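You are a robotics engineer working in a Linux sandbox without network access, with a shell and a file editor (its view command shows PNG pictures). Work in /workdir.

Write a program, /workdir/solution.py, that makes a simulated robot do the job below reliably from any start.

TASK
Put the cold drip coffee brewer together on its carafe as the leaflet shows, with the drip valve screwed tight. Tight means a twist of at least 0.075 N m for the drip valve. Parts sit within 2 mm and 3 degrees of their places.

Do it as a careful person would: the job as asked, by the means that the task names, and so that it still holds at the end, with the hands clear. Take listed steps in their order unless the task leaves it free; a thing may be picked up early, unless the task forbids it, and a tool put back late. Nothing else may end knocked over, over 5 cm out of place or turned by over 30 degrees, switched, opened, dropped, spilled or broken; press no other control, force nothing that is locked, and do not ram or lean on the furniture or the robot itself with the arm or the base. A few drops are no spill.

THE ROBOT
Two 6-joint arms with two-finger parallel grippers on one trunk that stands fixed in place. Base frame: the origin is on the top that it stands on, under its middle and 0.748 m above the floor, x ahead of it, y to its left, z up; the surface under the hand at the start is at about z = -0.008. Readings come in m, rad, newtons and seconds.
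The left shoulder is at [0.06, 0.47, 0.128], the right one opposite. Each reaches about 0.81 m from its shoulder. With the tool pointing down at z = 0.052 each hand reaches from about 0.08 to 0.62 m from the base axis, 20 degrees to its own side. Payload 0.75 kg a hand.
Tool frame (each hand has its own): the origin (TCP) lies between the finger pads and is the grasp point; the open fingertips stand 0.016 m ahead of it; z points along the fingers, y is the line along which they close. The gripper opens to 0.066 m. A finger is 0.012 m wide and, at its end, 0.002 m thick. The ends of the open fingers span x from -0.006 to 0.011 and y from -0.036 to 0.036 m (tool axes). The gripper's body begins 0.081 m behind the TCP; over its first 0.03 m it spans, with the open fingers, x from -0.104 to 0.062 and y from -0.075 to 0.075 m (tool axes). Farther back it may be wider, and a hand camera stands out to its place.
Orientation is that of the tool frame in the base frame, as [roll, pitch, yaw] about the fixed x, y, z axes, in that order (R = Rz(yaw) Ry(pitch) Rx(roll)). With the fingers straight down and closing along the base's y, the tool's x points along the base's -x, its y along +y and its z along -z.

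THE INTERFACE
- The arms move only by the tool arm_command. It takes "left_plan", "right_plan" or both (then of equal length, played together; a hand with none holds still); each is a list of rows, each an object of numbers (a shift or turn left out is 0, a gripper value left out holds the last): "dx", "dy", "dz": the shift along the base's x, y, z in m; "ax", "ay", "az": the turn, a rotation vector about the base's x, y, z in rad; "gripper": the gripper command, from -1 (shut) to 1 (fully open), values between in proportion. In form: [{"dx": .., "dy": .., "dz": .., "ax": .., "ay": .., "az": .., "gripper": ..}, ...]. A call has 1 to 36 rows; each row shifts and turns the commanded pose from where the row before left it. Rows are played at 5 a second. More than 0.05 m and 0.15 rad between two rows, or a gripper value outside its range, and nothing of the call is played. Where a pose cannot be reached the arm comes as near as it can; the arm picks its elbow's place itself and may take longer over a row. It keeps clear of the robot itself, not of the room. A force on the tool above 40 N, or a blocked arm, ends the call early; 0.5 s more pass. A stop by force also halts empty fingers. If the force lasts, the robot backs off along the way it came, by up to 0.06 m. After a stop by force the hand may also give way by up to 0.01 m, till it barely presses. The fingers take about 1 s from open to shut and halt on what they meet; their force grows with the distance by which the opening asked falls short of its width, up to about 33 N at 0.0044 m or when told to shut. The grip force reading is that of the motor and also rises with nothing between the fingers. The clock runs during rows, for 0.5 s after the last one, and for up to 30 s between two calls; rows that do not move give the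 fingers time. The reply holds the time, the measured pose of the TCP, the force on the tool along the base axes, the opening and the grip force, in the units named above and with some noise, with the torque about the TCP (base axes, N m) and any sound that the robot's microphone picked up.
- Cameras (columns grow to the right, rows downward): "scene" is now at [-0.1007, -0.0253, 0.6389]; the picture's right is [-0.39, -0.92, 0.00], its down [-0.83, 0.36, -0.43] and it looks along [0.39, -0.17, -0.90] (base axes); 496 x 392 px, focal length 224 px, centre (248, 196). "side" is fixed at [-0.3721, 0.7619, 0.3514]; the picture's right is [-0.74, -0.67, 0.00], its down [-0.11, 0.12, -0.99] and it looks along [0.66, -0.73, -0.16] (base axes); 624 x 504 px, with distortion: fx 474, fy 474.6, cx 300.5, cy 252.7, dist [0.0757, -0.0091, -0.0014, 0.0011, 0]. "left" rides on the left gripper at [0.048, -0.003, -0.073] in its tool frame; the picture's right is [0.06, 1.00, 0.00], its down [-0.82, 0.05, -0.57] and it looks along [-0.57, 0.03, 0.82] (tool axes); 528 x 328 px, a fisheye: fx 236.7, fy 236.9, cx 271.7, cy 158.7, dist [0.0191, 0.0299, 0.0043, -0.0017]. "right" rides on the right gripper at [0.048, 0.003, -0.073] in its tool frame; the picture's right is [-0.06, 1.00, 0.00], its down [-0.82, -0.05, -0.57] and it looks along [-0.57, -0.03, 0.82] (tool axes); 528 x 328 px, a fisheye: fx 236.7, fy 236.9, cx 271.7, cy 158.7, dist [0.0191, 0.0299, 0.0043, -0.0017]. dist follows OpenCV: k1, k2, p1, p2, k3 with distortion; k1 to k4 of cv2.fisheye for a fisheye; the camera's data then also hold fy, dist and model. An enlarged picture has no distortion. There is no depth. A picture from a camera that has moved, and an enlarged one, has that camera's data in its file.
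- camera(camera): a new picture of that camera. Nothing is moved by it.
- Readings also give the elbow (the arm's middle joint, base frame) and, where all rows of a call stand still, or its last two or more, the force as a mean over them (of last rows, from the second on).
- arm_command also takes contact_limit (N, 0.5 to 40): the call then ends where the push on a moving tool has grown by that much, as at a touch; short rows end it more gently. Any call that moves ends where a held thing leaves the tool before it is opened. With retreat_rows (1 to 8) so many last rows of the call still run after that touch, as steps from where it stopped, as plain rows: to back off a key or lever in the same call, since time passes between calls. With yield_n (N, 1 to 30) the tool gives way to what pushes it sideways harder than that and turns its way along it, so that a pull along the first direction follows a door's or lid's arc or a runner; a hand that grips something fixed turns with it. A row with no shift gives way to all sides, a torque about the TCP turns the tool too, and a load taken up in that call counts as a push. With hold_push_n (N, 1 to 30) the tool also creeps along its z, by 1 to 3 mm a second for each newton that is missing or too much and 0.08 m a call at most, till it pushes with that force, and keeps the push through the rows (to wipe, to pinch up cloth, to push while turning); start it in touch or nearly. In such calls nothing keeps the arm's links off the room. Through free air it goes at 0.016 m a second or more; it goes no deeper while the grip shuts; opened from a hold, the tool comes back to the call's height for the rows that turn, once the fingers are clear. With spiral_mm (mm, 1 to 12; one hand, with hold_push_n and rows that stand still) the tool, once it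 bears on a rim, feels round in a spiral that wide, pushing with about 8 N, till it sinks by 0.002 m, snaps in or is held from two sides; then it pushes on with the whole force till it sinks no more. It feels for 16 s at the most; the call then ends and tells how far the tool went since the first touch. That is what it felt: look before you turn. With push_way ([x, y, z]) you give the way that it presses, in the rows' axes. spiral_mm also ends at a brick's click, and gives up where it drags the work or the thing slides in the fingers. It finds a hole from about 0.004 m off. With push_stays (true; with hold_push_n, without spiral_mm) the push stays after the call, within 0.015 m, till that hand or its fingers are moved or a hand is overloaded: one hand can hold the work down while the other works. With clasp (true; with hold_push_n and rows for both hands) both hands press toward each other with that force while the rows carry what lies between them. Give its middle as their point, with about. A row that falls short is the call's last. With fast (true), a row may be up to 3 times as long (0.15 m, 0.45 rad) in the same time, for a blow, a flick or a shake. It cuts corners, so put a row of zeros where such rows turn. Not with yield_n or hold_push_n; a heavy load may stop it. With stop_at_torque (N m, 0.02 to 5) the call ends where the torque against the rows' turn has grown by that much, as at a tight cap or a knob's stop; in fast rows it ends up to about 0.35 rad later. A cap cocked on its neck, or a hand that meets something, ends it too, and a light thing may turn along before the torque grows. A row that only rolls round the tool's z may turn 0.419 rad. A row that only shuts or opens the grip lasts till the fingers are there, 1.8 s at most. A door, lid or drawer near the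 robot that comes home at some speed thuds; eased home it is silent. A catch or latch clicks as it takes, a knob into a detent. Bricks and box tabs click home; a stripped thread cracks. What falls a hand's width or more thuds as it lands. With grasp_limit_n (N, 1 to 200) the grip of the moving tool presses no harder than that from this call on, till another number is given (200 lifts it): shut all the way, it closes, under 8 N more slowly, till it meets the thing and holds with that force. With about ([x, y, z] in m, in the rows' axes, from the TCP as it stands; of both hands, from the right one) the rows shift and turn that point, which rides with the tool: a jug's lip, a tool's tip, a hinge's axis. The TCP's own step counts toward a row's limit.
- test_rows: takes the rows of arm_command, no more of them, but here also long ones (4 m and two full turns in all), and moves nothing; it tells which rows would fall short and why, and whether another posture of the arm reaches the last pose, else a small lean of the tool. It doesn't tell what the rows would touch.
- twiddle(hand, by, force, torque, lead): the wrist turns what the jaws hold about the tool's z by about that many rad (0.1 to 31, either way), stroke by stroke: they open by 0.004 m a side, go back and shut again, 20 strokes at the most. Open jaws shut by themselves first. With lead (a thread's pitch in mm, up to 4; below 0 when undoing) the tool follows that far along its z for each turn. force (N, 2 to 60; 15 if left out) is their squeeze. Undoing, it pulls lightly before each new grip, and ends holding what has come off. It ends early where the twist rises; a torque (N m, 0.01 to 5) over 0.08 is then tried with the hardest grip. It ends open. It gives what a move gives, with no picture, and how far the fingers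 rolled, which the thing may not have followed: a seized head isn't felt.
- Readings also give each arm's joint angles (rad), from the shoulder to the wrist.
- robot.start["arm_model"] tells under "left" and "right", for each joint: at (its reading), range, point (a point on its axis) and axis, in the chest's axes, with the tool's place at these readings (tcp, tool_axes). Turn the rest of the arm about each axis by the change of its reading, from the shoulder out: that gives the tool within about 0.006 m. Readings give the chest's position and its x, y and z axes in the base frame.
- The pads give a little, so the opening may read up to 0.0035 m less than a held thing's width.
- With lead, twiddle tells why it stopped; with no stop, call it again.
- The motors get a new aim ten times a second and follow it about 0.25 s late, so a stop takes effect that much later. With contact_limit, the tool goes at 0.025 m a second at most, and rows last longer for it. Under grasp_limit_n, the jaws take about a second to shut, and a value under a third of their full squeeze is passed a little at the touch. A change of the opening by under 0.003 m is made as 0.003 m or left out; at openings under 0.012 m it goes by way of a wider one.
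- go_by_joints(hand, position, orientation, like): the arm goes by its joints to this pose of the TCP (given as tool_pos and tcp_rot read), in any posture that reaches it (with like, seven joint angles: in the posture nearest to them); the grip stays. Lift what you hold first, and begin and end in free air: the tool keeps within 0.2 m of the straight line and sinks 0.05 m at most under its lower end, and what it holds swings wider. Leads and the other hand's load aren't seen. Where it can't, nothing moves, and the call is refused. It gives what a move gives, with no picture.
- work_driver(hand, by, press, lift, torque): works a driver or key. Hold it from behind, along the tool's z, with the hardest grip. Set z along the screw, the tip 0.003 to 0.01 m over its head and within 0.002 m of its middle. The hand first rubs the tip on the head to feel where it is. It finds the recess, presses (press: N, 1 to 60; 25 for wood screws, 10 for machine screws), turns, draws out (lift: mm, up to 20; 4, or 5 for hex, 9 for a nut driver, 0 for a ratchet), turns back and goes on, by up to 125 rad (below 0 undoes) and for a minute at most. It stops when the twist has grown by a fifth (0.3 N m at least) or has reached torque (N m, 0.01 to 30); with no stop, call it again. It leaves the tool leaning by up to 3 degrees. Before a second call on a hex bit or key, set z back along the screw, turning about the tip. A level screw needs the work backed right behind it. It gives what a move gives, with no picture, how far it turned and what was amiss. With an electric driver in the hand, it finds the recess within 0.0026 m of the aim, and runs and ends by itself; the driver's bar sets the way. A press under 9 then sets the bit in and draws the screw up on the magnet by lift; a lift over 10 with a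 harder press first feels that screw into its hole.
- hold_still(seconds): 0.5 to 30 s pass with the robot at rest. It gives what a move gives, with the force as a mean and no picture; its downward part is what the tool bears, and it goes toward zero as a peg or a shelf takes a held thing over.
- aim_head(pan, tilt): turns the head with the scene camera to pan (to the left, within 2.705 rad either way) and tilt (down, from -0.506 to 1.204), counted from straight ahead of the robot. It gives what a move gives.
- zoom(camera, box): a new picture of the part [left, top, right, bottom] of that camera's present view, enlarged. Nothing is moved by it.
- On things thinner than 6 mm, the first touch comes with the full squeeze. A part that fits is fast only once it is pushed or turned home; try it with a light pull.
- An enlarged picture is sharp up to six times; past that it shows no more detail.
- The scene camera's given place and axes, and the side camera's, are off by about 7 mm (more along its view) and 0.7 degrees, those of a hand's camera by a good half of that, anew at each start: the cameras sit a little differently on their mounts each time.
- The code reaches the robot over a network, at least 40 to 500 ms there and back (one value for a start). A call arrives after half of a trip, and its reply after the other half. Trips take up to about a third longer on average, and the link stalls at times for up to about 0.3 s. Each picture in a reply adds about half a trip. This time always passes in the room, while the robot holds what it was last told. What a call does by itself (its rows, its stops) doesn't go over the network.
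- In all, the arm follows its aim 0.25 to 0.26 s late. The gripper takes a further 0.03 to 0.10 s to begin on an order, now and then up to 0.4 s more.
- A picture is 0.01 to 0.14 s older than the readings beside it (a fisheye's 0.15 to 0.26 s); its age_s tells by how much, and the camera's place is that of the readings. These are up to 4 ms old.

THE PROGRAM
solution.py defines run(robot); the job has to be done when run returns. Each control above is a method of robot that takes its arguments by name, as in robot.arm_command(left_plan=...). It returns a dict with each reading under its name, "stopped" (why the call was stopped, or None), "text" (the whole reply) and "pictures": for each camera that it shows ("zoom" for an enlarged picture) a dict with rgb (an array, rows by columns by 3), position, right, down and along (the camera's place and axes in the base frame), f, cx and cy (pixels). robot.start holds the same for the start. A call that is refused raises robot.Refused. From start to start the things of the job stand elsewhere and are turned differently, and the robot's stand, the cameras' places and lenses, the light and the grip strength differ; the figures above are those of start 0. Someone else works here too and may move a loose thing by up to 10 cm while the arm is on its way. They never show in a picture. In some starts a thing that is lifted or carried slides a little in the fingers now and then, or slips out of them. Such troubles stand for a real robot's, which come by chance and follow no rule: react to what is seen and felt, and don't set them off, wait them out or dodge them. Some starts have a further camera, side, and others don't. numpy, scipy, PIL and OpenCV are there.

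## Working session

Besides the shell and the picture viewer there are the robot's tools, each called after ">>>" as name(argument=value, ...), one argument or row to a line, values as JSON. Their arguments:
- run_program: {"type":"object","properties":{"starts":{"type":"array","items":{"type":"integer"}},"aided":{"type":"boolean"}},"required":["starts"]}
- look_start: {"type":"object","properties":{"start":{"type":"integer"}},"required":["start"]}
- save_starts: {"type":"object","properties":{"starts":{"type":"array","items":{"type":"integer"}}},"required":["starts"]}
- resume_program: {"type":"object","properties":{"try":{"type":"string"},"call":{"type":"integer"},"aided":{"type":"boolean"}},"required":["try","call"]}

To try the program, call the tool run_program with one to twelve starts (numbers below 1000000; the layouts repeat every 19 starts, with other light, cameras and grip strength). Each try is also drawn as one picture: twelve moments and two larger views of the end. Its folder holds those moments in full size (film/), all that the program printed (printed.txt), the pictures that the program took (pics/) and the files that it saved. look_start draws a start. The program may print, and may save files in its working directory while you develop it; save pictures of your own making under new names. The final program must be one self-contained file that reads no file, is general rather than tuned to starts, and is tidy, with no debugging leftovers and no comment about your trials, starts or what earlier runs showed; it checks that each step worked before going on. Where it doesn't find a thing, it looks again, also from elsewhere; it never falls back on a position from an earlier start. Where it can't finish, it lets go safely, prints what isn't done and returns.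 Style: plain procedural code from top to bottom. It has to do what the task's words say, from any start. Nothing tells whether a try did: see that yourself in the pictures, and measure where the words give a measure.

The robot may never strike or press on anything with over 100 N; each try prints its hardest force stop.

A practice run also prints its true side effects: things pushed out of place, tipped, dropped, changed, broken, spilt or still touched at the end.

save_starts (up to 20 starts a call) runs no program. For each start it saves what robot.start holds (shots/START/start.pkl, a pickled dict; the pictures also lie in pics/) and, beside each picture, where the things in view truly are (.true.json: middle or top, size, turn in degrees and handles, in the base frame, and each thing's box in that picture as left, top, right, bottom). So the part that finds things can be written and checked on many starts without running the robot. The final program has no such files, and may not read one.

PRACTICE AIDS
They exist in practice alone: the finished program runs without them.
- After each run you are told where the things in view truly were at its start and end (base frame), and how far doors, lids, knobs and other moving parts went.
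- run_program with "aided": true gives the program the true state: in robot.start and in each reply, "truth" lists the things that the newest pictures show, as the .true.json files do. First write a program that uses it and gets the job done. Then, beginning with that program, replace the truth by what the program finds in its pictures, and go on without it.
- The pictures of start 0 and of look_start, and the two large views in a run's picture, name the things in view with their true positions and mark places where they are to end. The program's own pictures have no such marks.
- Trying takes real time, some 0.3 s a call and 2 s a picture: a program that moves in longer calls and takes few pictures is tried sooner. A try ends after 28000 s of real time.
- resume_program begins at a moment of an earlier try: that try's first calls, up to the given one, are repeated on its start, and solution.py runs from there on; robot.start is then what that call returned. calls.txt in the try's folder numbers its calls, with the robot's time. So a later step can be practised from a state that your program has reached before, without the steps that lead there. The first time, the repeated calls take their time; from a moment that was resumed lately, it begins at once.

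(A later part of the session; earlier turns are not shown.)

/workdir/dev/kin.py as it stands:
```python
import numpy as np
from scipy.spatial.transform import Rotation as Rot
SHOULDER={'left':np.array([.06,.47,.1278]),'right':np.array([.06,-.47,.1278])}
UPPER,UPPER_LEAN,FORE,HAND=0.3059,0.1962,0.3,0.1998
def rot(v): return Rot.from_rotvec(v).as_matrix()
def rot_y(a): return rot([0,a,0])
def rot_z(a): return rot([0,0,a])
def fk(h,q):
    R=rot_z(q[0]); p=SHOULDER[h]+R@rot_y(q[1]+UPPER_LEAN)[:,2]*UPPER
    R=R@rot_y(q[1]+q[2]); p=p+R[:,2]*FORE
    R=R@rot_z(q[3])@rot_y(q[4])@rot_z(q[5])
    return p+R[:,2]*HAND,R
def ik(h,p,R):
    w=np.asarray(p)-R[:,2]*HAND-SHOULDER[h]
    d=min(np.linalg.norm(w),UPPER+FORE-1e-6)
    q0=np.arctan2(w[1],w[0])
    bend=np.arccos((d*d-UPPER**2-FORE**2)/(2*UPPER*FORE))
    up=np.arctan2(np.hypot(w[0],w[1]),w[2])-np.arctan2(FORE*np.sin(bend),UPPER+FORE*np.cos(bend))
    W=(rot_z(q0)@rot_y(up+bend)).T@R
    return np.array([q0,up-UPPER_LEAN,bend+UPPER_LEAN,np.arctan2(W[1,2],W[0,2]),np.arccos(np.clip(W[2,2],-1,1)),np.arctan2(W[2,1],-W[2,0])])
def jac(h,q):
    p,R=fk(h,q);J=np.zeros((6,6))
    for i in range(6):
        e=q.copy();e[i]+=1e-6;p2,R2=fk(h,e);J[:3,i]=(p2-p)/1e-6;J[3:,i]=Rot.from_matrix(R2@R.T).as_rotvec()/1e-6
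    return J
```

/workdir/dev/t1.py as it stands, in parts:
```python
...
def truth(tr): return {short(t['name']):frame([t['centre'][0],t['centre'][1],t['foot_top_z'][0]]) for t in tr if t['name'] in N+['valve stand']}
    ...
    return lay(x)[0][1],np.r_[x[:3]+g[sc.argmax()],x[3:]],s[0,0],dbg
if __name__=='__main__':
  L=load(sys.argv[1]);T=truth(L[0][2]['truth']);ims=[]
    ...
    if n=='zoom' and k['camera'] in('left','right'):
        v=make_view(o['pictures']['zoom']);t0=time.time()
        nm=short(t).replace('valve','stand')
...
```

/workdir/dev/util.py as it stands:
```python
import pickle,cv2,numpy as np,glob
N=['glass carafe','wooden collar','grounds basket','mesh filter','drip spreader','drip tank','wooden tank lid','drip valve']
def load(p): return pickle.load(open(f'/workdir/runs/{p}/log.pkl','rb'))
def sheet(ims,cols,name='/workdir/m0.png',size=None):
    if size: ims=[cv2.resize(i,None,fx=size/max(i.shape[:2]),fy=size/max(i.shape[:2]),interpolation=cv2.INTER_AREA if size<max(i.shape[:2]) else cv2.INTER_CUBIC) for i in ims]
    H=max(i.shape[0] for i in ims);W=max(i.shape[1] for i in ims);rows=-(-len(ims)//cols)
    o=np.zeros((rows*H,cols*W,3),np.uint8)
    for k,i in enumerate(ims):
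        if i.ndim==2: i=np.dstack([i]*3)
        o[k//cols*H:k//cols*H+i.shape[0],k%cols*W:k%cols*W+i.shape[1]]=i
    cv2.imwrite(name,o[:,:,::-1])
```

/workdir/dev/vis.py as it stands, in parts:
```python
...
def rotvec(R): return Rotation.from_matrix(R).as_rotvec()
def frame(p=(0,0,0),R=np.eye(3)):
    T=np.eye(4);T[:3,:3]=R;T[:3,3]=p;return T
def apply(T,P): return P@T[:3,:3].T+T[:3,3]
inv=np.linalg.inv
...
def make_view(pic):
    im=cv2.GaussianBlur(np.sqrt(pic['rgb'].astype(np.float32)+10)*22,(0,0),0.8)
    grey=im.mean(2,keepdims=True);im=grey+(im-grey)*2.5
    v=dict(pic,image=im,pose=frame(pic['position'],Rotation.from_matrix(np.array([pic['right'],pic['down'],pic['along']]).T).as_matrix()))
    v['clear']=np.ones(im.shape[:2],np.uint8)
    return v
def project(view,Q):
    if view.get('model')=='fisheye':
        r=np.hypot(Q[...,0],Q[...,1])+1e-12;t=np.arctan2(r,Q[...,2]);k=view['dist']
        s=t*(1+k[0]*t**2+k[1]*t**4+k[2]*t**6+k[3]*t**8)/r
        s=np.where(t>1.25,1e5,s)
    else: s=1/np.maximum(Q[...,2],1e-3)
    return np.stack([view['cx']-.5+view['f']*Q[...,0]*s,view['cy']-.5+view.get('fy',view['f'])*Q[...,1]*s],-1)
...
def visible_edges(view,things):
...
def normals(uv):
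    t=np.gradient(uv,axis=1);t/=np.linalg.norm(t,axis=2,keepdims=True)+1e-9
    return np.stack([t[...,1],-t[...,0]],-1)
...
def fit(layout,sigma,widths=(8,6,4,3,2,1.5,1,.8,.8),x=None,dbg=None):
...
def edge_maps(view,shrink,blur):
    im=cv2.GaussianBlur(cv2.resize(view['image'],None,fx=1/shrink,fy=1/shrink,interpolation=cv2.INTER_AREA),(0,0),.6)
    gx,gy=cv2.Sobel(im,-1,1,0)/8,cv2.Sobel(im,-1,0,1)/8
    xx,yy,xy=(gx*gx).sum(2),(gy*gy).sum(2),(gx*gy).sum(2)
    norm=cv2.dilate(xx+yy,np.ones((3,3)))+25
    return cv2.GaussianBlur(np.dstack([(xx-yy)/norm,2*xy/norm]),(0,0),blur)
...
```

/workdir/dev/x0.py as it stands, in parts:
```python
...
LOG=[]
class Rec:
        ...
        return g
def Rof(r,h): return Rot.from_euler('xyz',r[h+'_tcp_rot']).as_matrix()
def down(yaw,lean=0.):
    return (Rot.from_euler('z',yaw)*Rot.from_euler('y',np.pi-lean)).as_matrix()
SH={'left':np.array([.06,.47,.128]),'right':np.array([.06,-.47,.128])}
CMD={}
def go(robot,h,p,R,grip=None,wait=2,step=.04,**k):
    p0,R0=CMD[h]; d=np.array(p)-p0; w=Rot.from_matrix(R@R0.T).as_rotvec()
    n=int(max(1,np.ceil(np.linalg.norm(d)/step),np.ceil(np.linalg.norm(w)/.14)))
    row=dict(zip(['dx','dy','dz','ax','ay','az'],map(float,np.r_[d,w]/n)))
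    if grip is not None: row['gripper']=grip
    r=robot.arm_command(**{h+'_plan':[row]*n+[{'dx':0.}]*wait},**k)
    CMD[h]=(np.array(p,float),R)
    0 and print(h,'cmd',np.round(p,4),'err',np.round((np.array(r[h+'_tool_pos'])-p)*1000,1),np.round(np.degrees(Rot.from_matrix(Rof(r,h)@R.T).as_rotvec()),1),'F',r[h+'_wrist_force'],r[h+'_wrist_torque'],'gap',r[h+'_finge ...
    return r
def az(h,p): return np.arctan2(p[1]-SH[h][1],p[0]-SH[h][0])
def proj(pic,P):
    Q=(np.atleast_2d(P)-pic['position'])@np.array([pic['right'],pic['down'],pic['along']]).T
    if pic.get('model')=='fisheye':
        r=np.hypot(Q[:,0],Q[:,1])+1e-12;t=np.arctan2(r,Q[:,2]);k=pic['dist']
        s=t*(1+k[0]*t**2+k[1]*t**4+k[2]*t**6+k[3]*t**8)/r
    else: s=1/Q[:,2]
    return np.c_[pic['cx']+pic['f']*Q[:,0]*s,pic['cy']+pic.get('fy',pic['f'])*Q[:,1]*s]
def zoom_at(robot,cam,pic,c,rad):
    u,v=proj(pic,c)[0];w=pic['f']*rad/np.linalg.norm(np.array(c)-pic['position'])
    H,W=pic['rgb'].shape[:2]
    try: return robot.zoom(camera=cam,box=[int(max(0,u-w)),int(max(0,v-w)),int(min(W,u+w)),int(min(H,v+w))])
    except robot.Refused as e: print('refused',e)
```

>>> run_program(
  starts=[7,4,15],
  aided=true,
)

```text
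start 7: the program ran to its end; ended at 236 s after 154 calls; force stops 0; side effects: none; picture: runs/005_start7/film.png
truly, at the start (base frame, m): glass carafe middle [0.329, 0.099, 0.042], turned 127.0 degrees; wooden collar middle [0.288, -0.154, 0.011], turned 127.0 degrees; grounds basket middle [0.429, -0.164, 0.026], turned 61.0 degrees; mesh filter middle [0.269, -0.03, 0.02], turned 115.0 degrees; drip spreader middle [0.392, -0.04, 0.008], turned 121.0 degrees; drip tank middle [0.412, -0.257, 0.053], turned 89.0 degrees; wooden tank lid middle [0.146, -0.078, 0.013], turned -162.0 degrees; drip valve middle [0.323, -0.265, 0.055], turned 116.0 degrees; valve stand middle [0.324, -0.265, 0.022], turned -64.0 degrees; small orange button middle [0.289, 0.307, 0.012], turned 91.0 degrees; small black button middle [0.228, 0.307, 0.012], turned 91.0 degrees; brewer leaflet middle [0.599, -0.04, 0.132], turned -90.0 degrees; ball top middle [0.378, 0.302, 0.024], turned 91.0 degrees; small black button middle [0.288, 0.368, 0.012], turned 91.0 degrees; small orange button middle [0.227, 0.368, 0.012], turned 91.0 degrees; dust washer middle [0.377, 0.368, 0.021], turned 91.0 degrees
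truly, at the end (base frame, m): glass carafe middle [0.329, 0.099, 0.042], turned 127.0 degrees; wooden collar middle [0.288, -0.154, 0.011], turned 127.0 degrees; grounds basket middle [0.429, -0.164, 0.026], turned 61.0 degrees; mesh filter middle [0.269, -0.03, 0.02], turned 115.0 degrees; drip spreader middle [0.392, -0.04, 0.008], turned 121.0 degrees; drip tank middle [0.412, -0.257, 0.053], turned 89.0 degrees; wooden tank lid middle [0.146, -0.078, 0.013], turned -162.0 degrees; drip valve middle [0.323, -0.265, 0.055], turned 116.0 degrees; small black button middle [0.226, 0.429, 0.012], turned 91.0 degrees; small black button middle [0.287, 0.429, 0.012], turned 91.0 degrees; small orange button middle [0.227, 0.368, 0.012], turned 91.0 degrees; small black button middle [0.288, 0.368, 0.012], turned 91.0 degrees; shaft sleeve middle [0.376, 0.426, 0.022], turned 91.0 degrees; small black button middle [0.228, 0.307, 0.012], turned 91.0 degrees; small orange button middle [0.289, 0.307, 0.012], turned 91.0 degrees; dust washer middle [0.377, 0.368, 0.021], turned 91.0 degrees

start 4: the program ran to its end; ended at 217 s after 154 calls; force stops 0; side effects: none; picture: runs/005_start4/film.png
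truly, at the start (base frame, m): glass carafe middle [0.221, -0.065, 0.04], turned 18.0 degrees; wooden collar middle [0.174, -0.255, 0.009], turned -137.0 degrees; grounds basket middle [0.143, 0.062, 0.024], turned 151.0 degrees; mesh filter middle [0.406, 0.012, 0.018], turned -133.0 degrees; drip spreader middle [0.255, 0.05, 0.006], turned 111.0 degrees; drip tank middle [0.351, -0.084, 0.051], turned -13.0 degrees; wooden tank lid middle [0.409, -0.288, 0.011], turned 93.0 degrees; drip valve middle [0.284, -0.271, 0.053], turned 92.0 degrees; valve stand middle [0.285, -0.271, 0.02], turned -88.0 degrees; brewer leaflet middle [0.561, 0.014, 0.13], turned -97.0 degrees; ball top middle [0.392, 0.287, 0.022], turned 87.0 degrees; small orange button middle [0.304, 0.299, 0.01], turned 87.0 degrees; small black button middle [0.243, 0.302, 0.01], turned 87.0 degrees; tea set leaflet middle [0.4, -0.601, 0.13], turned -93.0 degrees; small black button middle [0.307, 0.36, 0.01], turned 87.0 degrees; dust washer middle [0.396, 0.353, 0.019], turned 87.0 degrees
truly, at the end (base frame, m): glass carafe middle [0.221, -0.065, 0.04], turned 18.0 degrees; wooden collar middle [0.174, -0.255, 0.009], turned -137.0 degrees; grounds basket middle [0.143, 0.062, 0.024], turned 151.0 degrees; mesh filter middle [0.406, 0.012, 0.018], turned -133.0 degrees; drip spreader middle [0.255, 0.05, 0.006], turned 111.0 degrees; drip tank middle [0.351, -0.084, 0.051], turned -13.0 degrees; wooden tank lid middle [0.409, -0.288, 0.011], turned 93.0 degrees; drip valve middle [0.284, -0.271, 0.053], turned 92.0 degrees; small black button middle [0.25, 0.424, 0.01], turned 87.0 degrees; small orange button middle [0.246, 0.363, 0.01], turned 87.0 degrees; small black button middle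 [0.31, 0.421, 0.01], turned 87.0 degrees; small black button middle [0.307, 0.36, 0.01], turned 87.0 degrees; small black button middle [0.243, 0.302, 0.01], turned 87.0 degrees; shaft sleeve middle [0.399, 0.411, 0.02], turned 87.0 degrees; small orange button middle [0.304, 0.299, 0.01], turned 87.0 degrees; dust washer middle [0.396, 0.353, 0.019], turned 87.0 degrees

start 15: the program ran to its end; ended at 210 s after 154 calls; force stops 0; side effects: none; picture: runs/005_start15/film.png
truly, at the start (base frame, m): glass carafe middle [0.205, -0.105, 0.041], turned -40.0 degrees; wooden collar middle [0.252, 0.026, 0.01], turned -84.0 degrees; grounds basket middle [0.335, -0.077, 0.025], turned 5.0 degrees; mesh filter middle [0.259, 0.209, 0.019], turned 19.0 degrees; drip spreader middle [0.425, 0.15, 0.007], turned -179.0 degrees; drip tank middle [0.414, -0.176, 0.052], turned 18.0 degrees; wooden tank lid middle [0.431, 0.013, 0.012], turned -44.0 degrees; drip valve middle [0.233, -0.288, 0.054], turned 59.0 degrees; valve stand middle [0.234, -0.288, 0.021], turned -121.0 degrees; ball top middle [0.398, 0.272, 0.023], turned 89.0 degrees; small orange button middle [0.309, 0.281, 0.011], turned 89.0 degrees; small black button middle [0.248, 0.283, 0.011], turned 89.0 degrees; dust washer middle [0.4, 0.338, 0.02], turned 89.0 degrees; small black button middle [0.311, 0.342, 0.011], turned 89.0 degrees; peg board middle [0.4, 0.336, 0.011], turned -91.0 degrees; brewer leaflet middle [0.628, -0.079, 0.131], turned -91.0 degrees
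truly, at the end (base frame, m): glass carafe middle [0.205, -0.105, 0.041], turned -40.0 degrees; wooden collar middle [0.252, 0.026, 0.01], turned -84.0 degrees; grounds basket middle [0.335, -0.077, 0.025], turned 5.0 degrees; mesh filter middle [0.259, 0.209, 0.019], turned 19.0 degrees; drip spreader middle [0.425, 0.15, 0.007], turned -179.0 degrees; drip tank middle [0.414, -0.176, 0.052], turned 18.0 degrees; wooden tank lid middle [0.431, 0.013, 0.012], turned -44.0 degrees; drip valve middle [0.233, -0.288, 0.054], turned 59.0 degrees; small black button middle [0.251, 0.405, 0.011], turned 89.0 degrees; small black button middle [0.312, 0.403, 0.011], turned 89.0 degrees; small orange button middle [0.25, 0.344, 0.011], turned 89.0 degrees; small black button middle [0.311, 0.342, 0.011], turned 89.0 degrees; shaft sleeve middle [0.401, 0.396, 0.021], turned 89.0 degrees; valve stand middle [0.234, -0.288, 0.021], turned -121.0 degrees; small black button middle [0.248, 0.283, 0.011], turned 89.0 degrees; small orange button middle [0.309, 0.281, 0.011], turned 89.0 degrees
```

```bash
cd /workdir/dev; cat > t5.py <<'E'
from t1 import *
def tool(o,h): return frame(o[h+'_tool_pos'],Rotation.from_euler('xyz',o[h+'_tcp_rot']).as_matrix())
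def campose(v,T,C0,c,span):
    Ci=inv(C0);things=[(m,Ci@U) for m,U in T.items()]
    P=np.concatenate([apply(U,P[:,[0,3]]) for (n,U),(P,_) in zip(things,visible_edges(v,things))])
    if len(P)<50: return C0,0
    P=P[::max(1,len(P)//200)];nr=normals(project(v,P))[:,0];cc=apply(Ci,c)
    g=np.radians(np.mgrid[-span:span+.1:.8,-span:span+.1:.8,-span:span+.1:1.5].reshape(3,-1).T);Rs=rot(g)
    maps=edge_maps(v,2,1.2);sc=[]
    for R in np.array_split(Rs,len(Rs)//4000+1):
        at=(project(v,((P.mean(1)-cc)@R.transpose(0,2,1)+cc).astype('f4'))+.5)/2-.5
        m=cv2.remap(maps,at.astype('f4'),None,cv2.INTER_LINEAR)
        sc.append((m[...,0]*(nr[:,0]**2-nr[:,1]**2)+m[...,1]*2*nr[:,0]*nr[:,1]).mean(1))
    R=Rs[np.concatenate(sc).argmax()]
    C0=inv(frame(cc,R)@frame(-cc)@Ci)
    C=lambda x:frame(c+x[:3],rot(x[3:]))@frame(-c)@C0
    lay=lambda x:[(v,[(m,inv(C(x))@U) for m,U in T.items()])]
    x,sc=fit(lay,[.01]*3+[.05]*3,widths=[5,4,3,3,2,2,1.5,1,1,.8])
    return C(x),sum(s>.55 for s in sc.values())*(np.mean(list(sc.values()))>.55)
if __name__=='__main__':
 for run in sys.argv[1:]:
  OUT={}
  L=load(run);T=truth(L[0][2]['truth']);T.pop('valve')
  for h in ('right','left'):
    rec=[]
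    for n,k,o,t in L:
        if n=='arm_command': last=o
        if n=='camera' and k['camera']==h: rec.append((last,o['pictures'][h]))
    med=np.percentile([p['rgb'].mean(2) for _,p in rec],70,axis=0);clear=cv2.erode((med>95).astype('u1'),np.ones((7,7)))
    Es=[]
    for last,p in rec:
        v=make_view(p);v['clear']=clear;K=tool(last,h);M=inv(K)@v['pose']
        E0=np.eye(4) if len(Es)<3 else frame(np.median(Es,0)[:3],rot(np.median(Es,0)[3:]))
        C,n=campose(v,T,K@E0@M,K[:3,3],13 if len(Es)<3 else 9)
        E=inv(K)@C@inv(M)
        if n>=3: Es.append(np.r_[E[:3,3],rotvec(E[:3,:3])]);OUT.setdefault(h,[]).append((K,C,M,n,{k:v for k,v in last.items() if k.startswith(h)}))
    print(run,h,len(Es),len(rec),np.mean(Es,0)*([1000]*3+[57.3]*3),np.std(Es,0)*([1000]*3+[57.3]*3))
  pickle.dump(OUT,open(f'poses_{run}.pkl','wb'))
E
(python3 t5.py 005_start7 & python3 t5.py 005_start4 005_start15; wait)
cat > t6.py <<'E'
from t1 import *
from kin import fk,ik,jac,SHOULDER
from scipy.optimize import least_squares
def grav(q):
    a=q[1]+.196;b=q[1]+q[2];_,R=fk('right',np.r_[0,q[1:]]);c=R[0,2]
    return np.array([0,.9*np.sin(a)+.5*np.sin(b)+.1*c,.5*np.sin(b)+.1*c,0,.1*c,0])
TERMS={'off':(6,.1),'tool':(6,.02),'base':(3,.02),'baser':(2,.03),'sag':(2,.03),'gain':(6,.05),'back':(6,.02),'sin':(12,.05)}
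def model(x,h,K,q,ex,use):
    d={};i=0
    for k in TERMS:
        n=TERMS[k][0]
        if k in use: d[k]=x[i:i+n];i+=n
        else: d[k]=np.zeros(n)
    dq=d['off']+np.r_[0,d['sag'],0,0,0]*grav(q)+d['gain']*(q-[q[0]*0,0,1.5,0,1.5,0])+d['back']*ex+d['sin'][:6]*np.sin(q)+d['sin'][6:]*np.cos(q)
    p,R=fk(h,q+dq)
    return frame(d['base']+SHOULDER[h],rot(np.r_[d['baser'],0]))@frame(p-SHOULDER[h],R)@frame(d['tool'][:3],rot(d['tool'][3:]))
def solve(h,D,use):
    sig=np.concatenate([[TERMS[k][1]]*TERMS[k][0] for k in TERMS if k in use])
    Q=[ik(h,K[:3,3],K[:3,:3]) for K,*_ in D];S=np.sign(np.diff(Q,axis=0,prepend=0))
    def res(x):
        o=[]
        for (K,C,M,n,r),q,s in zip(D,Q,S):
            E=inv(model(x,h,K,q,s,use))@C@inv(M);o.append(np.r_[E[:3,3]*1000,rotvec(E[:3,:3])*57.3])
        return np.array(o)
    r=least_squares(lambda x:np.r_[(res(x)/[1,1,1,.25,.25,.25]).ravel(),x/sig],sig*0,loss='soft_l1',x_scale=sig,max_nfev=15)
    return r.x,res(r.x),np.array(Q)
if __name__=='__main__':
 for f in sorted(glob.glob('poses_005*')):
  for h,D in pickle.load(open(f,'rb')).items():
    for use in (['off','tool'],['off','tool','base'],['off','tool','base','baser','sag'],['off','tool','base','baser','sag','gain']):
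        x,r,Q=solve(h,D,use);print(f[10:-4],h,len(use),np.round(np.median(abs(r),0)*1.48,2).tolist(),(x*1000).round().astype(int))
E
python3 t6.py
```

```text
005_start7 right 44 45 [-5.9 11.9  0.7 -8.8 -3.2  1.5] [8.4 5.  3.1 2.3 4.8 2.4]
005_start7 left 30 30 [-3.4  3.2 -2.5  1.8 -0.   2.4] [1.5 2.  1.8 0.4 0.7 0.4]
005_start4 right 44 45 [ 4.5  2.9 -0.2 -0.8 -0.5  0.1] [1.2 1.3 1.1 0.4 0.5 0.3]
005_start4 left 30 30 [-11.3  -8.   -4.9   0.5  -3.8  -1.6] [3.6 3.6 2.4 1.9 0.7 0.4]
005_start15 right 45 45 [-4.3  2.3  0.   0.8 -1.6  2.6] [2.  2.2 1.7 1.  0.5 0.2]
005_start15 left 29 30 [ 4.2  4.9  5.6 -2.7  2.6  0.2] [4.5 3.1 2.7 1.7 1.9 1.2]
start15 right 2 [1.04, 0.91, 0.78, 0.16, 0.17, 0.16] [ 14 -12  15 -12 -38  57  -1   0   0   1   1   2]
start15 right 3 [0.57, 0.88, 0.69, 0.17, 0.15, 0.1] [  6  -7   2 -13 -33  49  -1   0  -1   0   2   2  -4   0  -3]
start15 right 5 [0.63, 0.86, 0.54, 0.13, 0.14, 0.11] [  6  -4  10 -17 -33  49  -1   0  -1   1   3   2  -5   1  -3  10   1   3 -10]
start15 right 6 [0.61, 0.76, 0.46, 0.13, 0.13, 0.1] [  4   3   7 -16 -31  49  -1   0   0   2   3   2  -4   2  -3  11  -1  -8  -3   3  11   0  -7  -1  -1]
start15 left 2 [1.83, 1.06, 2.0, 0.26, 0.33, 0.1] [-16  20 -15  71  40 -12   0  -1   3   4   2   0]
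start15 left 3 [1.3, 1.29, 1.44, 0.19, 0.39, 0.1] [-20  10  -8  70  44 -16   1  -2   2   3   0  -1   4  -3  -2]
start15 left 5 [0.99, 1.06, 1.11, 0.21, 0.22, 0.1] [-20  10  -9  63  45 -16   1  -2   1   6  -1  -1   5  -1  -3  10  -7  -4  -2]
start15 left 6 [1.06, 1.08, 1.11, 0.25, 0.26, 0.09] [-24  11 -15  63  42 -16   1  -2   0   6  -1  -1   5   0  -3  13  -5  -4   5  -4  -4  -2  11   4  -1]
start4 right 2 [0.84, 0.98, 0.66, 0.27, 0.13, 0.08] [ -9  -8  12  21 -11  -7   4   2  -1   0   2   0]
start4 right 3 [0.74, 0.93, 0.59, 0.29, 0.14, 0.08] [-6 -7  7 21 -8 -4  4  2 -1  1  3  0  1 -1 -2]
start4 right 5 [0.74, 0.67, 0.58, 0.15, 0.13, 0.09] [-7  1 11 20 -8 -5  4  3 -1  2  3  0  1  0 -2 12 -4  2 -5]
start4 right 6 [0.71, 0.66, 0.58, 0.16, 0.13, 0.11] [ -8  13   5  19  -7  -5   4   3  -1   2   3   0   1   0  -2  12  -5 -16   9   1  15  -1  -2  -1   0]
start4 left 2 [1.59, 1.66, 1.71, 0.3, 0.25, 0.13] [ -4 -21  25 -28 -64 -31  -5  -3  -3  -5 -11  -1]
start4 left 3 [0.76, 0.92, 1.27, 0.16, 0.19, 0.09] [ 12 -13   4 -28 -53 -18  -6  -1  -5  -2  -9  -1  -9  -1  -5]
start4 left 5 [0.67, 0.76, 1.14, 0.17, 0.18, 0.1] [ 13  -6  21 -25 -53 -16  -6  -1  -6  -4  -8  -1 -10  -2  -6  -5   2  -4 -36]
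start4 left 6 [0.68, 0.59, 1.0, 0.17, 0.17, 0.09] [ 18  -7  17 -24 -52 -16  -6  -2  -6  -3  -8  -1 -10  -4  -7  -5   3 -13 -17   5   2 -10   4  -6   0]
start7 right 2 [1.47, 3.25, 2.55, 0.25, 0.23, 0.16] [-59 -35  30 183 -36 -32  -5  -3   7  -6  -1  -1]
start7 right 3 [0.59, 0.89, 1.29, 0.19, 0.2, 0.17] [-53  -9   1 184 -37 -26  -7  -2   9  -5   2  -1  -4 -11   1]
start7 right 5 [0.65, 0.46, 0.38, 0.18, 0.13, 0.16] [-53  -7   1 175 -39 -27  -7  -2  10  -2   3  -1  -6  -9   2  13   6   4   5]
start7 right 6 [0.61, 0.39, 0.35, 0.19, 0.15, 0.15] [-55 -11   4 175 -39 -28  -7  -2  10  -2   3  -1  -6  -9   2  13   6   8   4   1  -4  -2  -2  -2   0]
start7 left 2 [0.9, 2.06, 0.88, 0.33, 0.15, 0.11] [  9  -9  11 -27   0  48  -5   5  -2  10  -1   2]
start7 left 3 [0.79, 1.89, 0.79, 0.29, 0.13, 0.12] [  6  -7   9 -27   0  45  -6   5  -2   9  -1   2   1   2   0]
start7 left 5 [0.66, 1.29, 0.94, 0.21, 0.17, 0.1] [  8  19   7 -24   3  46  -5   5  -2   9   2   2   0   0  -2 -25 -10  -2   1]
start7 left 6 [0.72, 1.08, 0.98, 0.16, 0.14, 0.12] [ 12  14   6 -24   3  48  -5   5  -2   9   2   2   0  -1  -2 -26 -10   1   8   3  -2  -1  -9   2  -1]
```

```bash
cd /workdir && cat dev/x0.py - > solution.py <<'E'
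def run(robot):
    robot=Rec(robot)
    try: main(robot)
    finally: pickle.dump(LOG,open('log.pkl','wb'))
def main(robot):
    s=robot.start
    for h in SH: CMD[h]=(np.array(s[h+'_tool_pos']),Rof(s,h))
    sd=s['pictures']['side'];h='left';p=np.array([.33,.33,.29])
    a=np.arctan2(*(p-sd['position'])[1::-1])
    for yaw,g in [(0,1),(0,-.6),(np.pi/2,-.6)]:
        r=go(robot,h,p,down(a+yaw),grip=g,wait=6)
        q=np.array(r['left_tool_pos'])
        zoom_at(robot,'side',sd,q+[0,0,.08],.12);zoom_at(robot,'side',sd,q+[0,0,.025],.05)
    for h in SH:
      p=np.array([.15,.2 if h=='left' else -.1,.14])
      go(robot,h,p+[0,0,.05],down(az(h,p)))
      for g in (1,.3,-.3,-.7,-1):
        go(robot,h,p,down(az(h,p)),grip=g,wait=6)
        robot.zoom(camera=h,box=[150,20,390,260])
      robot.camera(camera=h)
E
```

```text
(no output)
```

>>> run_program(
  starts=[0],
)

```text
start 0: the program ran to its end; ended at 56 s after 33 calls; force stops 0; side effects: none; picture: runs/006_start0/film.png
truly, at the start (base frame, m): glass carafe middle [0.133, -0.227, 0.034], turned -19.0 degrees; wooden collar middle [0.184, -0.097, 0.003], turned 153.0 degrees; grounds basket middle [0.292, -0.099, 0.018], turned 164.0 degrees; mesh filter middle [0.335, 0.04, 0.012], turned 157.0 degrees; drip spreader middle [0.444, 0.006, 0.0], turned -74.0 degrees; drip tank middle [0.319, -0.276, 0.045], turned -141.0 degrees; wooden tank lid middle [0.191, -0.365, 0.005], turned 86.0 degrees; drip valve middle [0.352, -0.43, 0.047], turned 57.0 degrees; arcade stick case middle [0.361, 0.508, 0.037], turned -96.0 degrees; valve stand middle [0.353, -0.431, 0.014], turned -123.0 degrees; shaft sleeve middle [0.405, 0.297, 0.014], turned 84.0 degrees; arcade stick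 leaflet middle [0.663, 0.477, 0.125], turned -96.0 degrees; small black button middle [0.317, 0.312, 0.004], turned 84.0 degrees; small black button middle [0.256, 0.318, 0.004], turned 84.0 degrees; dust washer middle [0.399, 0.24, 0.013], turned 84.0 degrees; tea set leaflet middle [0.36, -0.713, 0.125], turned -96.0 degrees
truly, at the end (base frame, m): glass carafe middle [0.133, -0.227, 0.034], turned -19.0 degrees; wooden collar middle [0.184, -0.097, 0.003], turned 153.0 degrees; grounds basket middle [0.292, -0.099, 0.018], turned 164.0 degrees; mesh filter middle [0.335, 0.04, 0.012], turned 157.0 degrees; drip spreader middle [0.444, 0.006, 0.0], turned -74.0 degrees; drip tank middle [0.319, -0.276, 0.045], turned -141.0 degrees; wooden tank lid middle [0.191, -0.365, 0.005], turned 86.0 degrees; drip valve middle [0.352, -0.43, 0.047], turned 57.0 degrees; small black button middle [0.244, 0.196, 0.004], turned 84.0 degrees; small orange button middle [0.25, 0.257, 0.004], turned 84.0 degrees; small orange button middle [0.304, 0.19, 0.004], turned 84.0 degrees; small black button middle [0.256, 0.318, 0.004], turned 84.0 degrees; small black button middle [0.311, 0.251, 0.004], turned 84.0 degrees; small black button middle [0.317, 0.312, 0.004], turned 84.0 degrees; ball top middle [0.392, 0.174, 0.016], turned 84.0 degrees; dust washer middle [0.399, 0.24, 0.013], turned 84.0 degrees
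```

```bash
cd /workdir/dev; cat > t7.py <<'E'
from util import *
from x0 import proj
L=load('006_start0');ims=[];hz=[]
for n,k,o,t in L:
    if n=='arm_command': last=o
    if n=='zoom' and k['camera']=='side':
        p=o['pictures']['zoom'];c=np.array(last['left_tool_pos'])
        d=c-p['position'];r=np.cross(d,[0,0,1]);r/=np.linalg.norm(r);s=.0002 if len(ims)%2 else .0005
        a,b=np.meshgrid(np.arange(-250,250)*s,np.arange(400,-100,-1)*s)
        uv=proj(p,c+a.reshape(-1,1)*r+b.reshape(-1,1)*[0,0,1]).reshape(500,500,2).astype('f4')
        im=(255*(cv2.remap(p['rgb'],uv,None,cv2.INTER_CUBIC)/255)**.6).astype('u1');im[::50,::5]=(255,0,0);im[::5,::50]=(255,0,0);ims.append(im)
    elif n=='zoom':
        p=o['pictures']['zoom'];hz.append((255*(p['rgb']/255)**.6).astype('u1'));print(last[k['camera']+'_finger_gap'],last[k['camera']+'_gripper_force'],p['f'],p['cx'],p['cy'],end=' | ')
sheet(ims[::2]+ims[1::2]+[hz[0],hz[2],hz[4]],3)
E
python3 t7.py
```

```text
0.0655 0.1 425.7 268.2 311.1 | 0.0426 0.1 425.7 268.2 311.1 | 0.0226 0.0 425.7 268.2 311.1 | 0.0091 0.1 425.7 268.2 311.1 | 0.0 24.6 425.7 268.2 311.1 | 0.0659 0.1 425.7 268.2 311.1 | 0.0429 0.1 425.7 268.2 311.1 | 0.023 0.1 425.7 268.2 311.1 | 0.0101 0.0 425.7 268.2 311.1 | 0.0 25.9 425.7 268.2 311.1 | 
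```

View /workdir/m0.png

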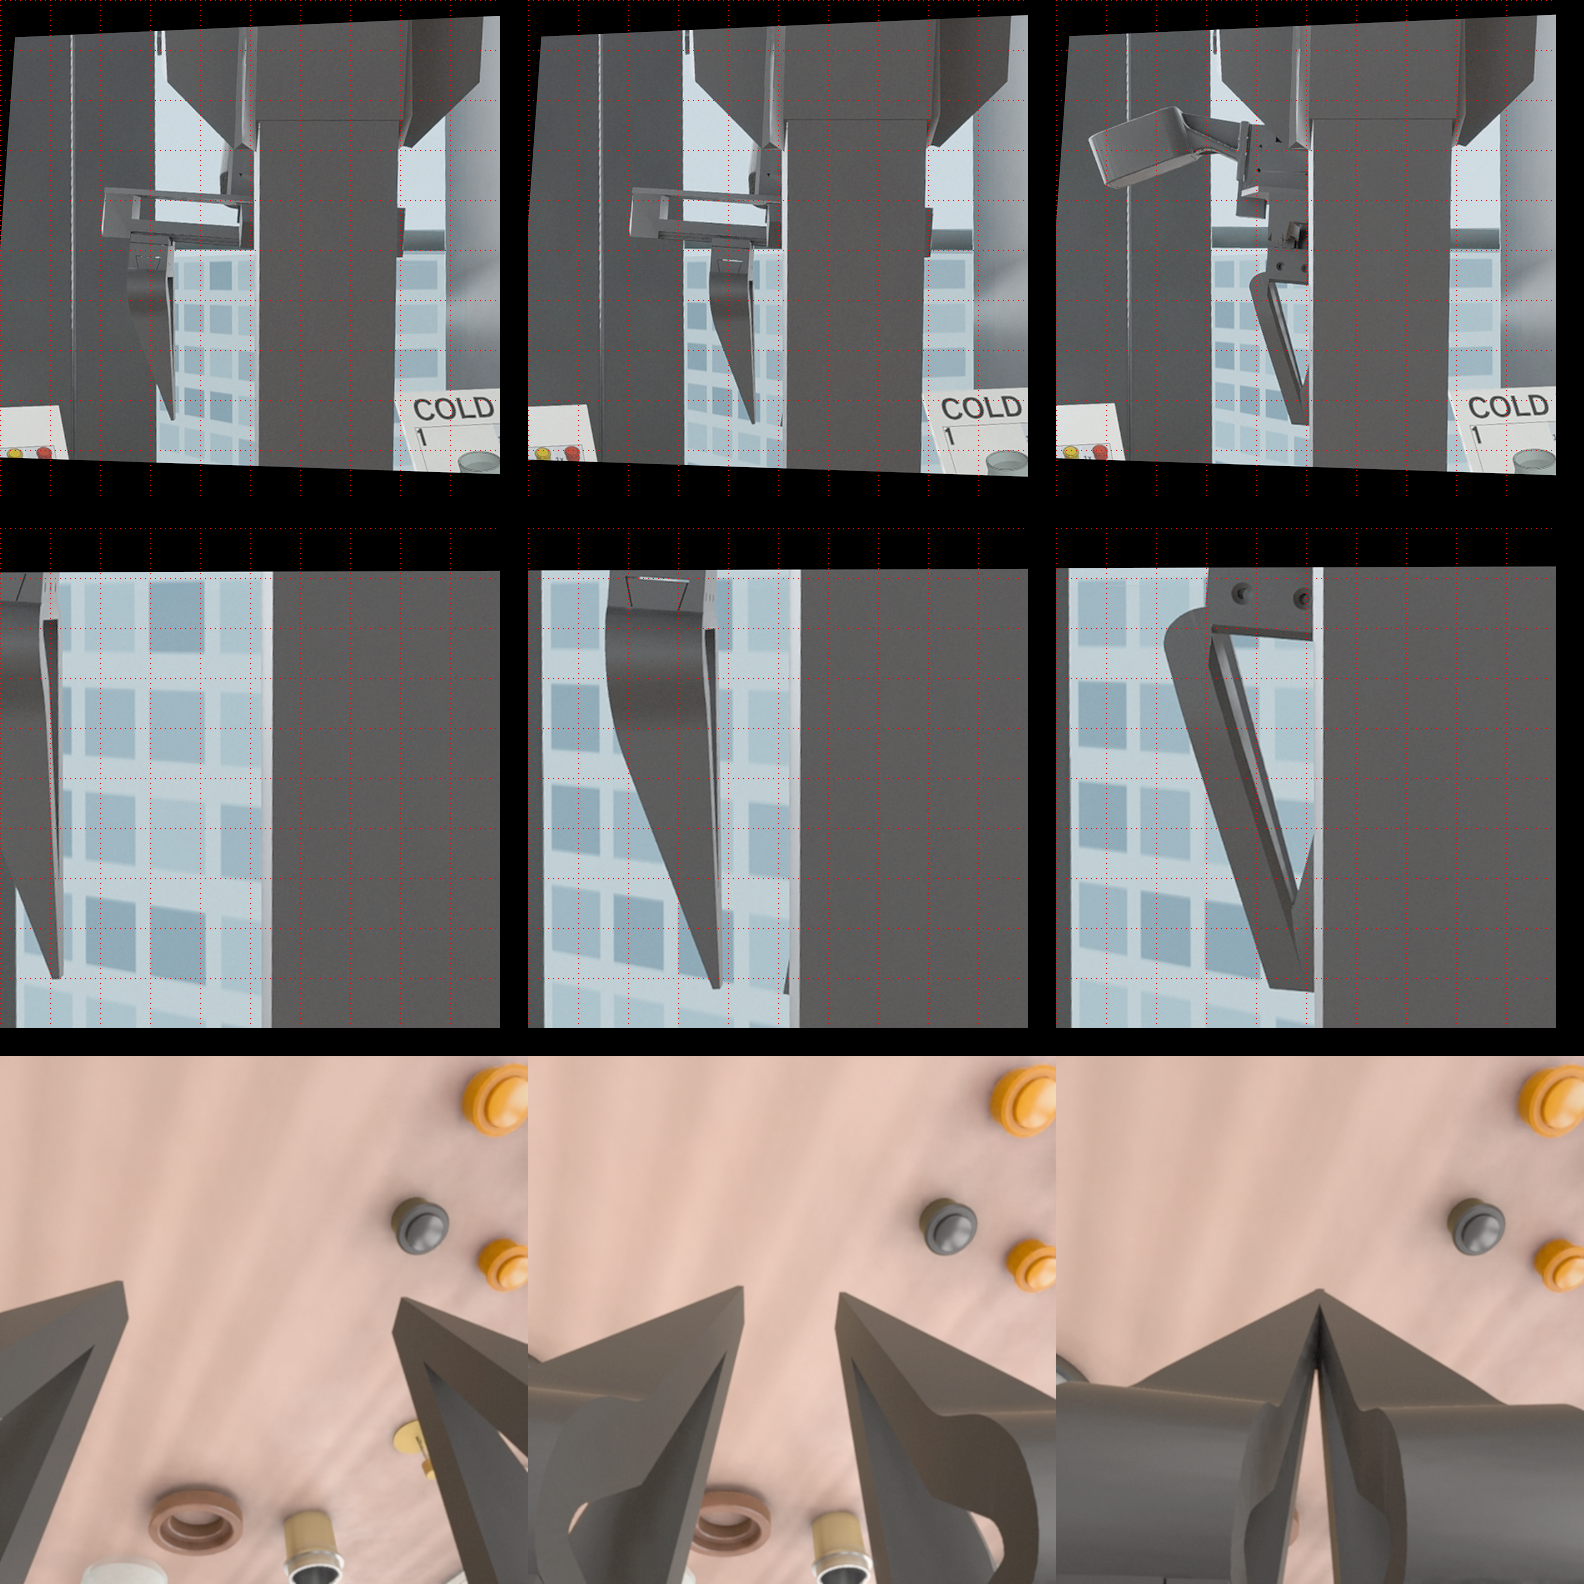

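```bash
cd /workdir && sed -i 's/p=np.array(\[.33,.33,.29\])/p=np.array([.38,.47,.29])/' solution.py
```

```text
(no output)
```

>>> run_program(
  starts=[0],
  aided=true,
)

```text
start 0: the program ran to its end; ended at 56 s after 33 calls; force stops 0; side effects: none; picture: runs/007_start0/film.png
truly, at the start (base frame, m): glass carafe middle [0.133, -0.227, 0.034], turned -19.0 degrees; wooden collar middle [0.184, -0.097, 0.003], turned 153.0 degrees; grounds basket middle [0.292, -0.099, 0.018], turned 164.0 degrees; mesh filter middle [0.335, 0.04, 0.012], turned 157.0 degrees; drip spreader middle [0.444, 0.006, 0.0], turned -74.0 degrees; drip tank middle [0.319, -0.276, 0.045], turned -141.0 degrees; wooden tank lid middle [0.191, -0.365, 0.005], turned 86.0 degrees; drip valve middle [0.352, -0.43, 0.047], turned 57.0 degrees; arcade stick case middle [0.361, 0.508, 0.037], turned -96.0 degrees; valve stand middle [0.353, -0.431, 0.014], turned -123.0 degrees; shaft sleeve middle [0.405, 0.297, 0.014], turned 84.0 degrees; arcade stick leaflet middle [0.663, 0.477, 0.125], turned -96.0 degrees; small black button middle [0.317, 0.312, 0.004], turned 84.0 degrees; small black button middle [0.256, 0.318, 0.004], turned 84.0 degrees; dust washer middle [0.399, 0.24, 0.013], turned 84.0 degrees; tea set leaflet middle [0.36, -0.713, 0.125], turned -96.0 degrees
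truly, at the end (base frame, m): glass carafe middle [0.133, -0.227, 0.034], turned -19.0 degrees; wooden collar middle [0.184, -0.097, 0.003], turned 153.0 degrees; grounds basket middle [0.292, -0.099, 0.018], turned 164.0 degrees; mesh filter middle [0.335, 0.04, 0.012], turned 157.0 degrees; drip spreader middle [0.444, 0.006, 0.0], turned -74.0 degrees; drip tank middle [0.319, -0.276, 0.045], turned -141.0 degrees; wooden tank lid middle [0.191, -0.365, 0.005], turned 86.0 degrees; drip valve middle [0.352, -0.43, 0.047], turned 57.0 degrees; small black button middle [0.244, 0.196, 0.004], turned 84.0 degrees; small orange button middle [0.25, 0.257, 0.004], turned 84.0 degrees; small orange button middle [0.304, 0.19, 0.004], turned 84.0 degrees; small black button middle [0.256, 0.318, 0.004], turned 84.0 degrees; small black button middle [0.311, 0.251, 0.004], turned 84.0 degrees; small black button middle [0.317, 0.312, 0.004], turned 84.0 degrees; ball top middle [0.392, 0.174, 0.016], turned 84.0 degrees; dust washer middle [0.399, 0.24, 0.013], turned 84.0 degrees
```

```bash
cd /workdir/dev; sed -i "s/006_start0/007_start0/; s/^sheet.*/sheet([ims[0],ims[4],ims[3],ims[5]],2)/; s/;print(last.*//" t7.py; python3 t7.py
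```

```text
(no output)
```

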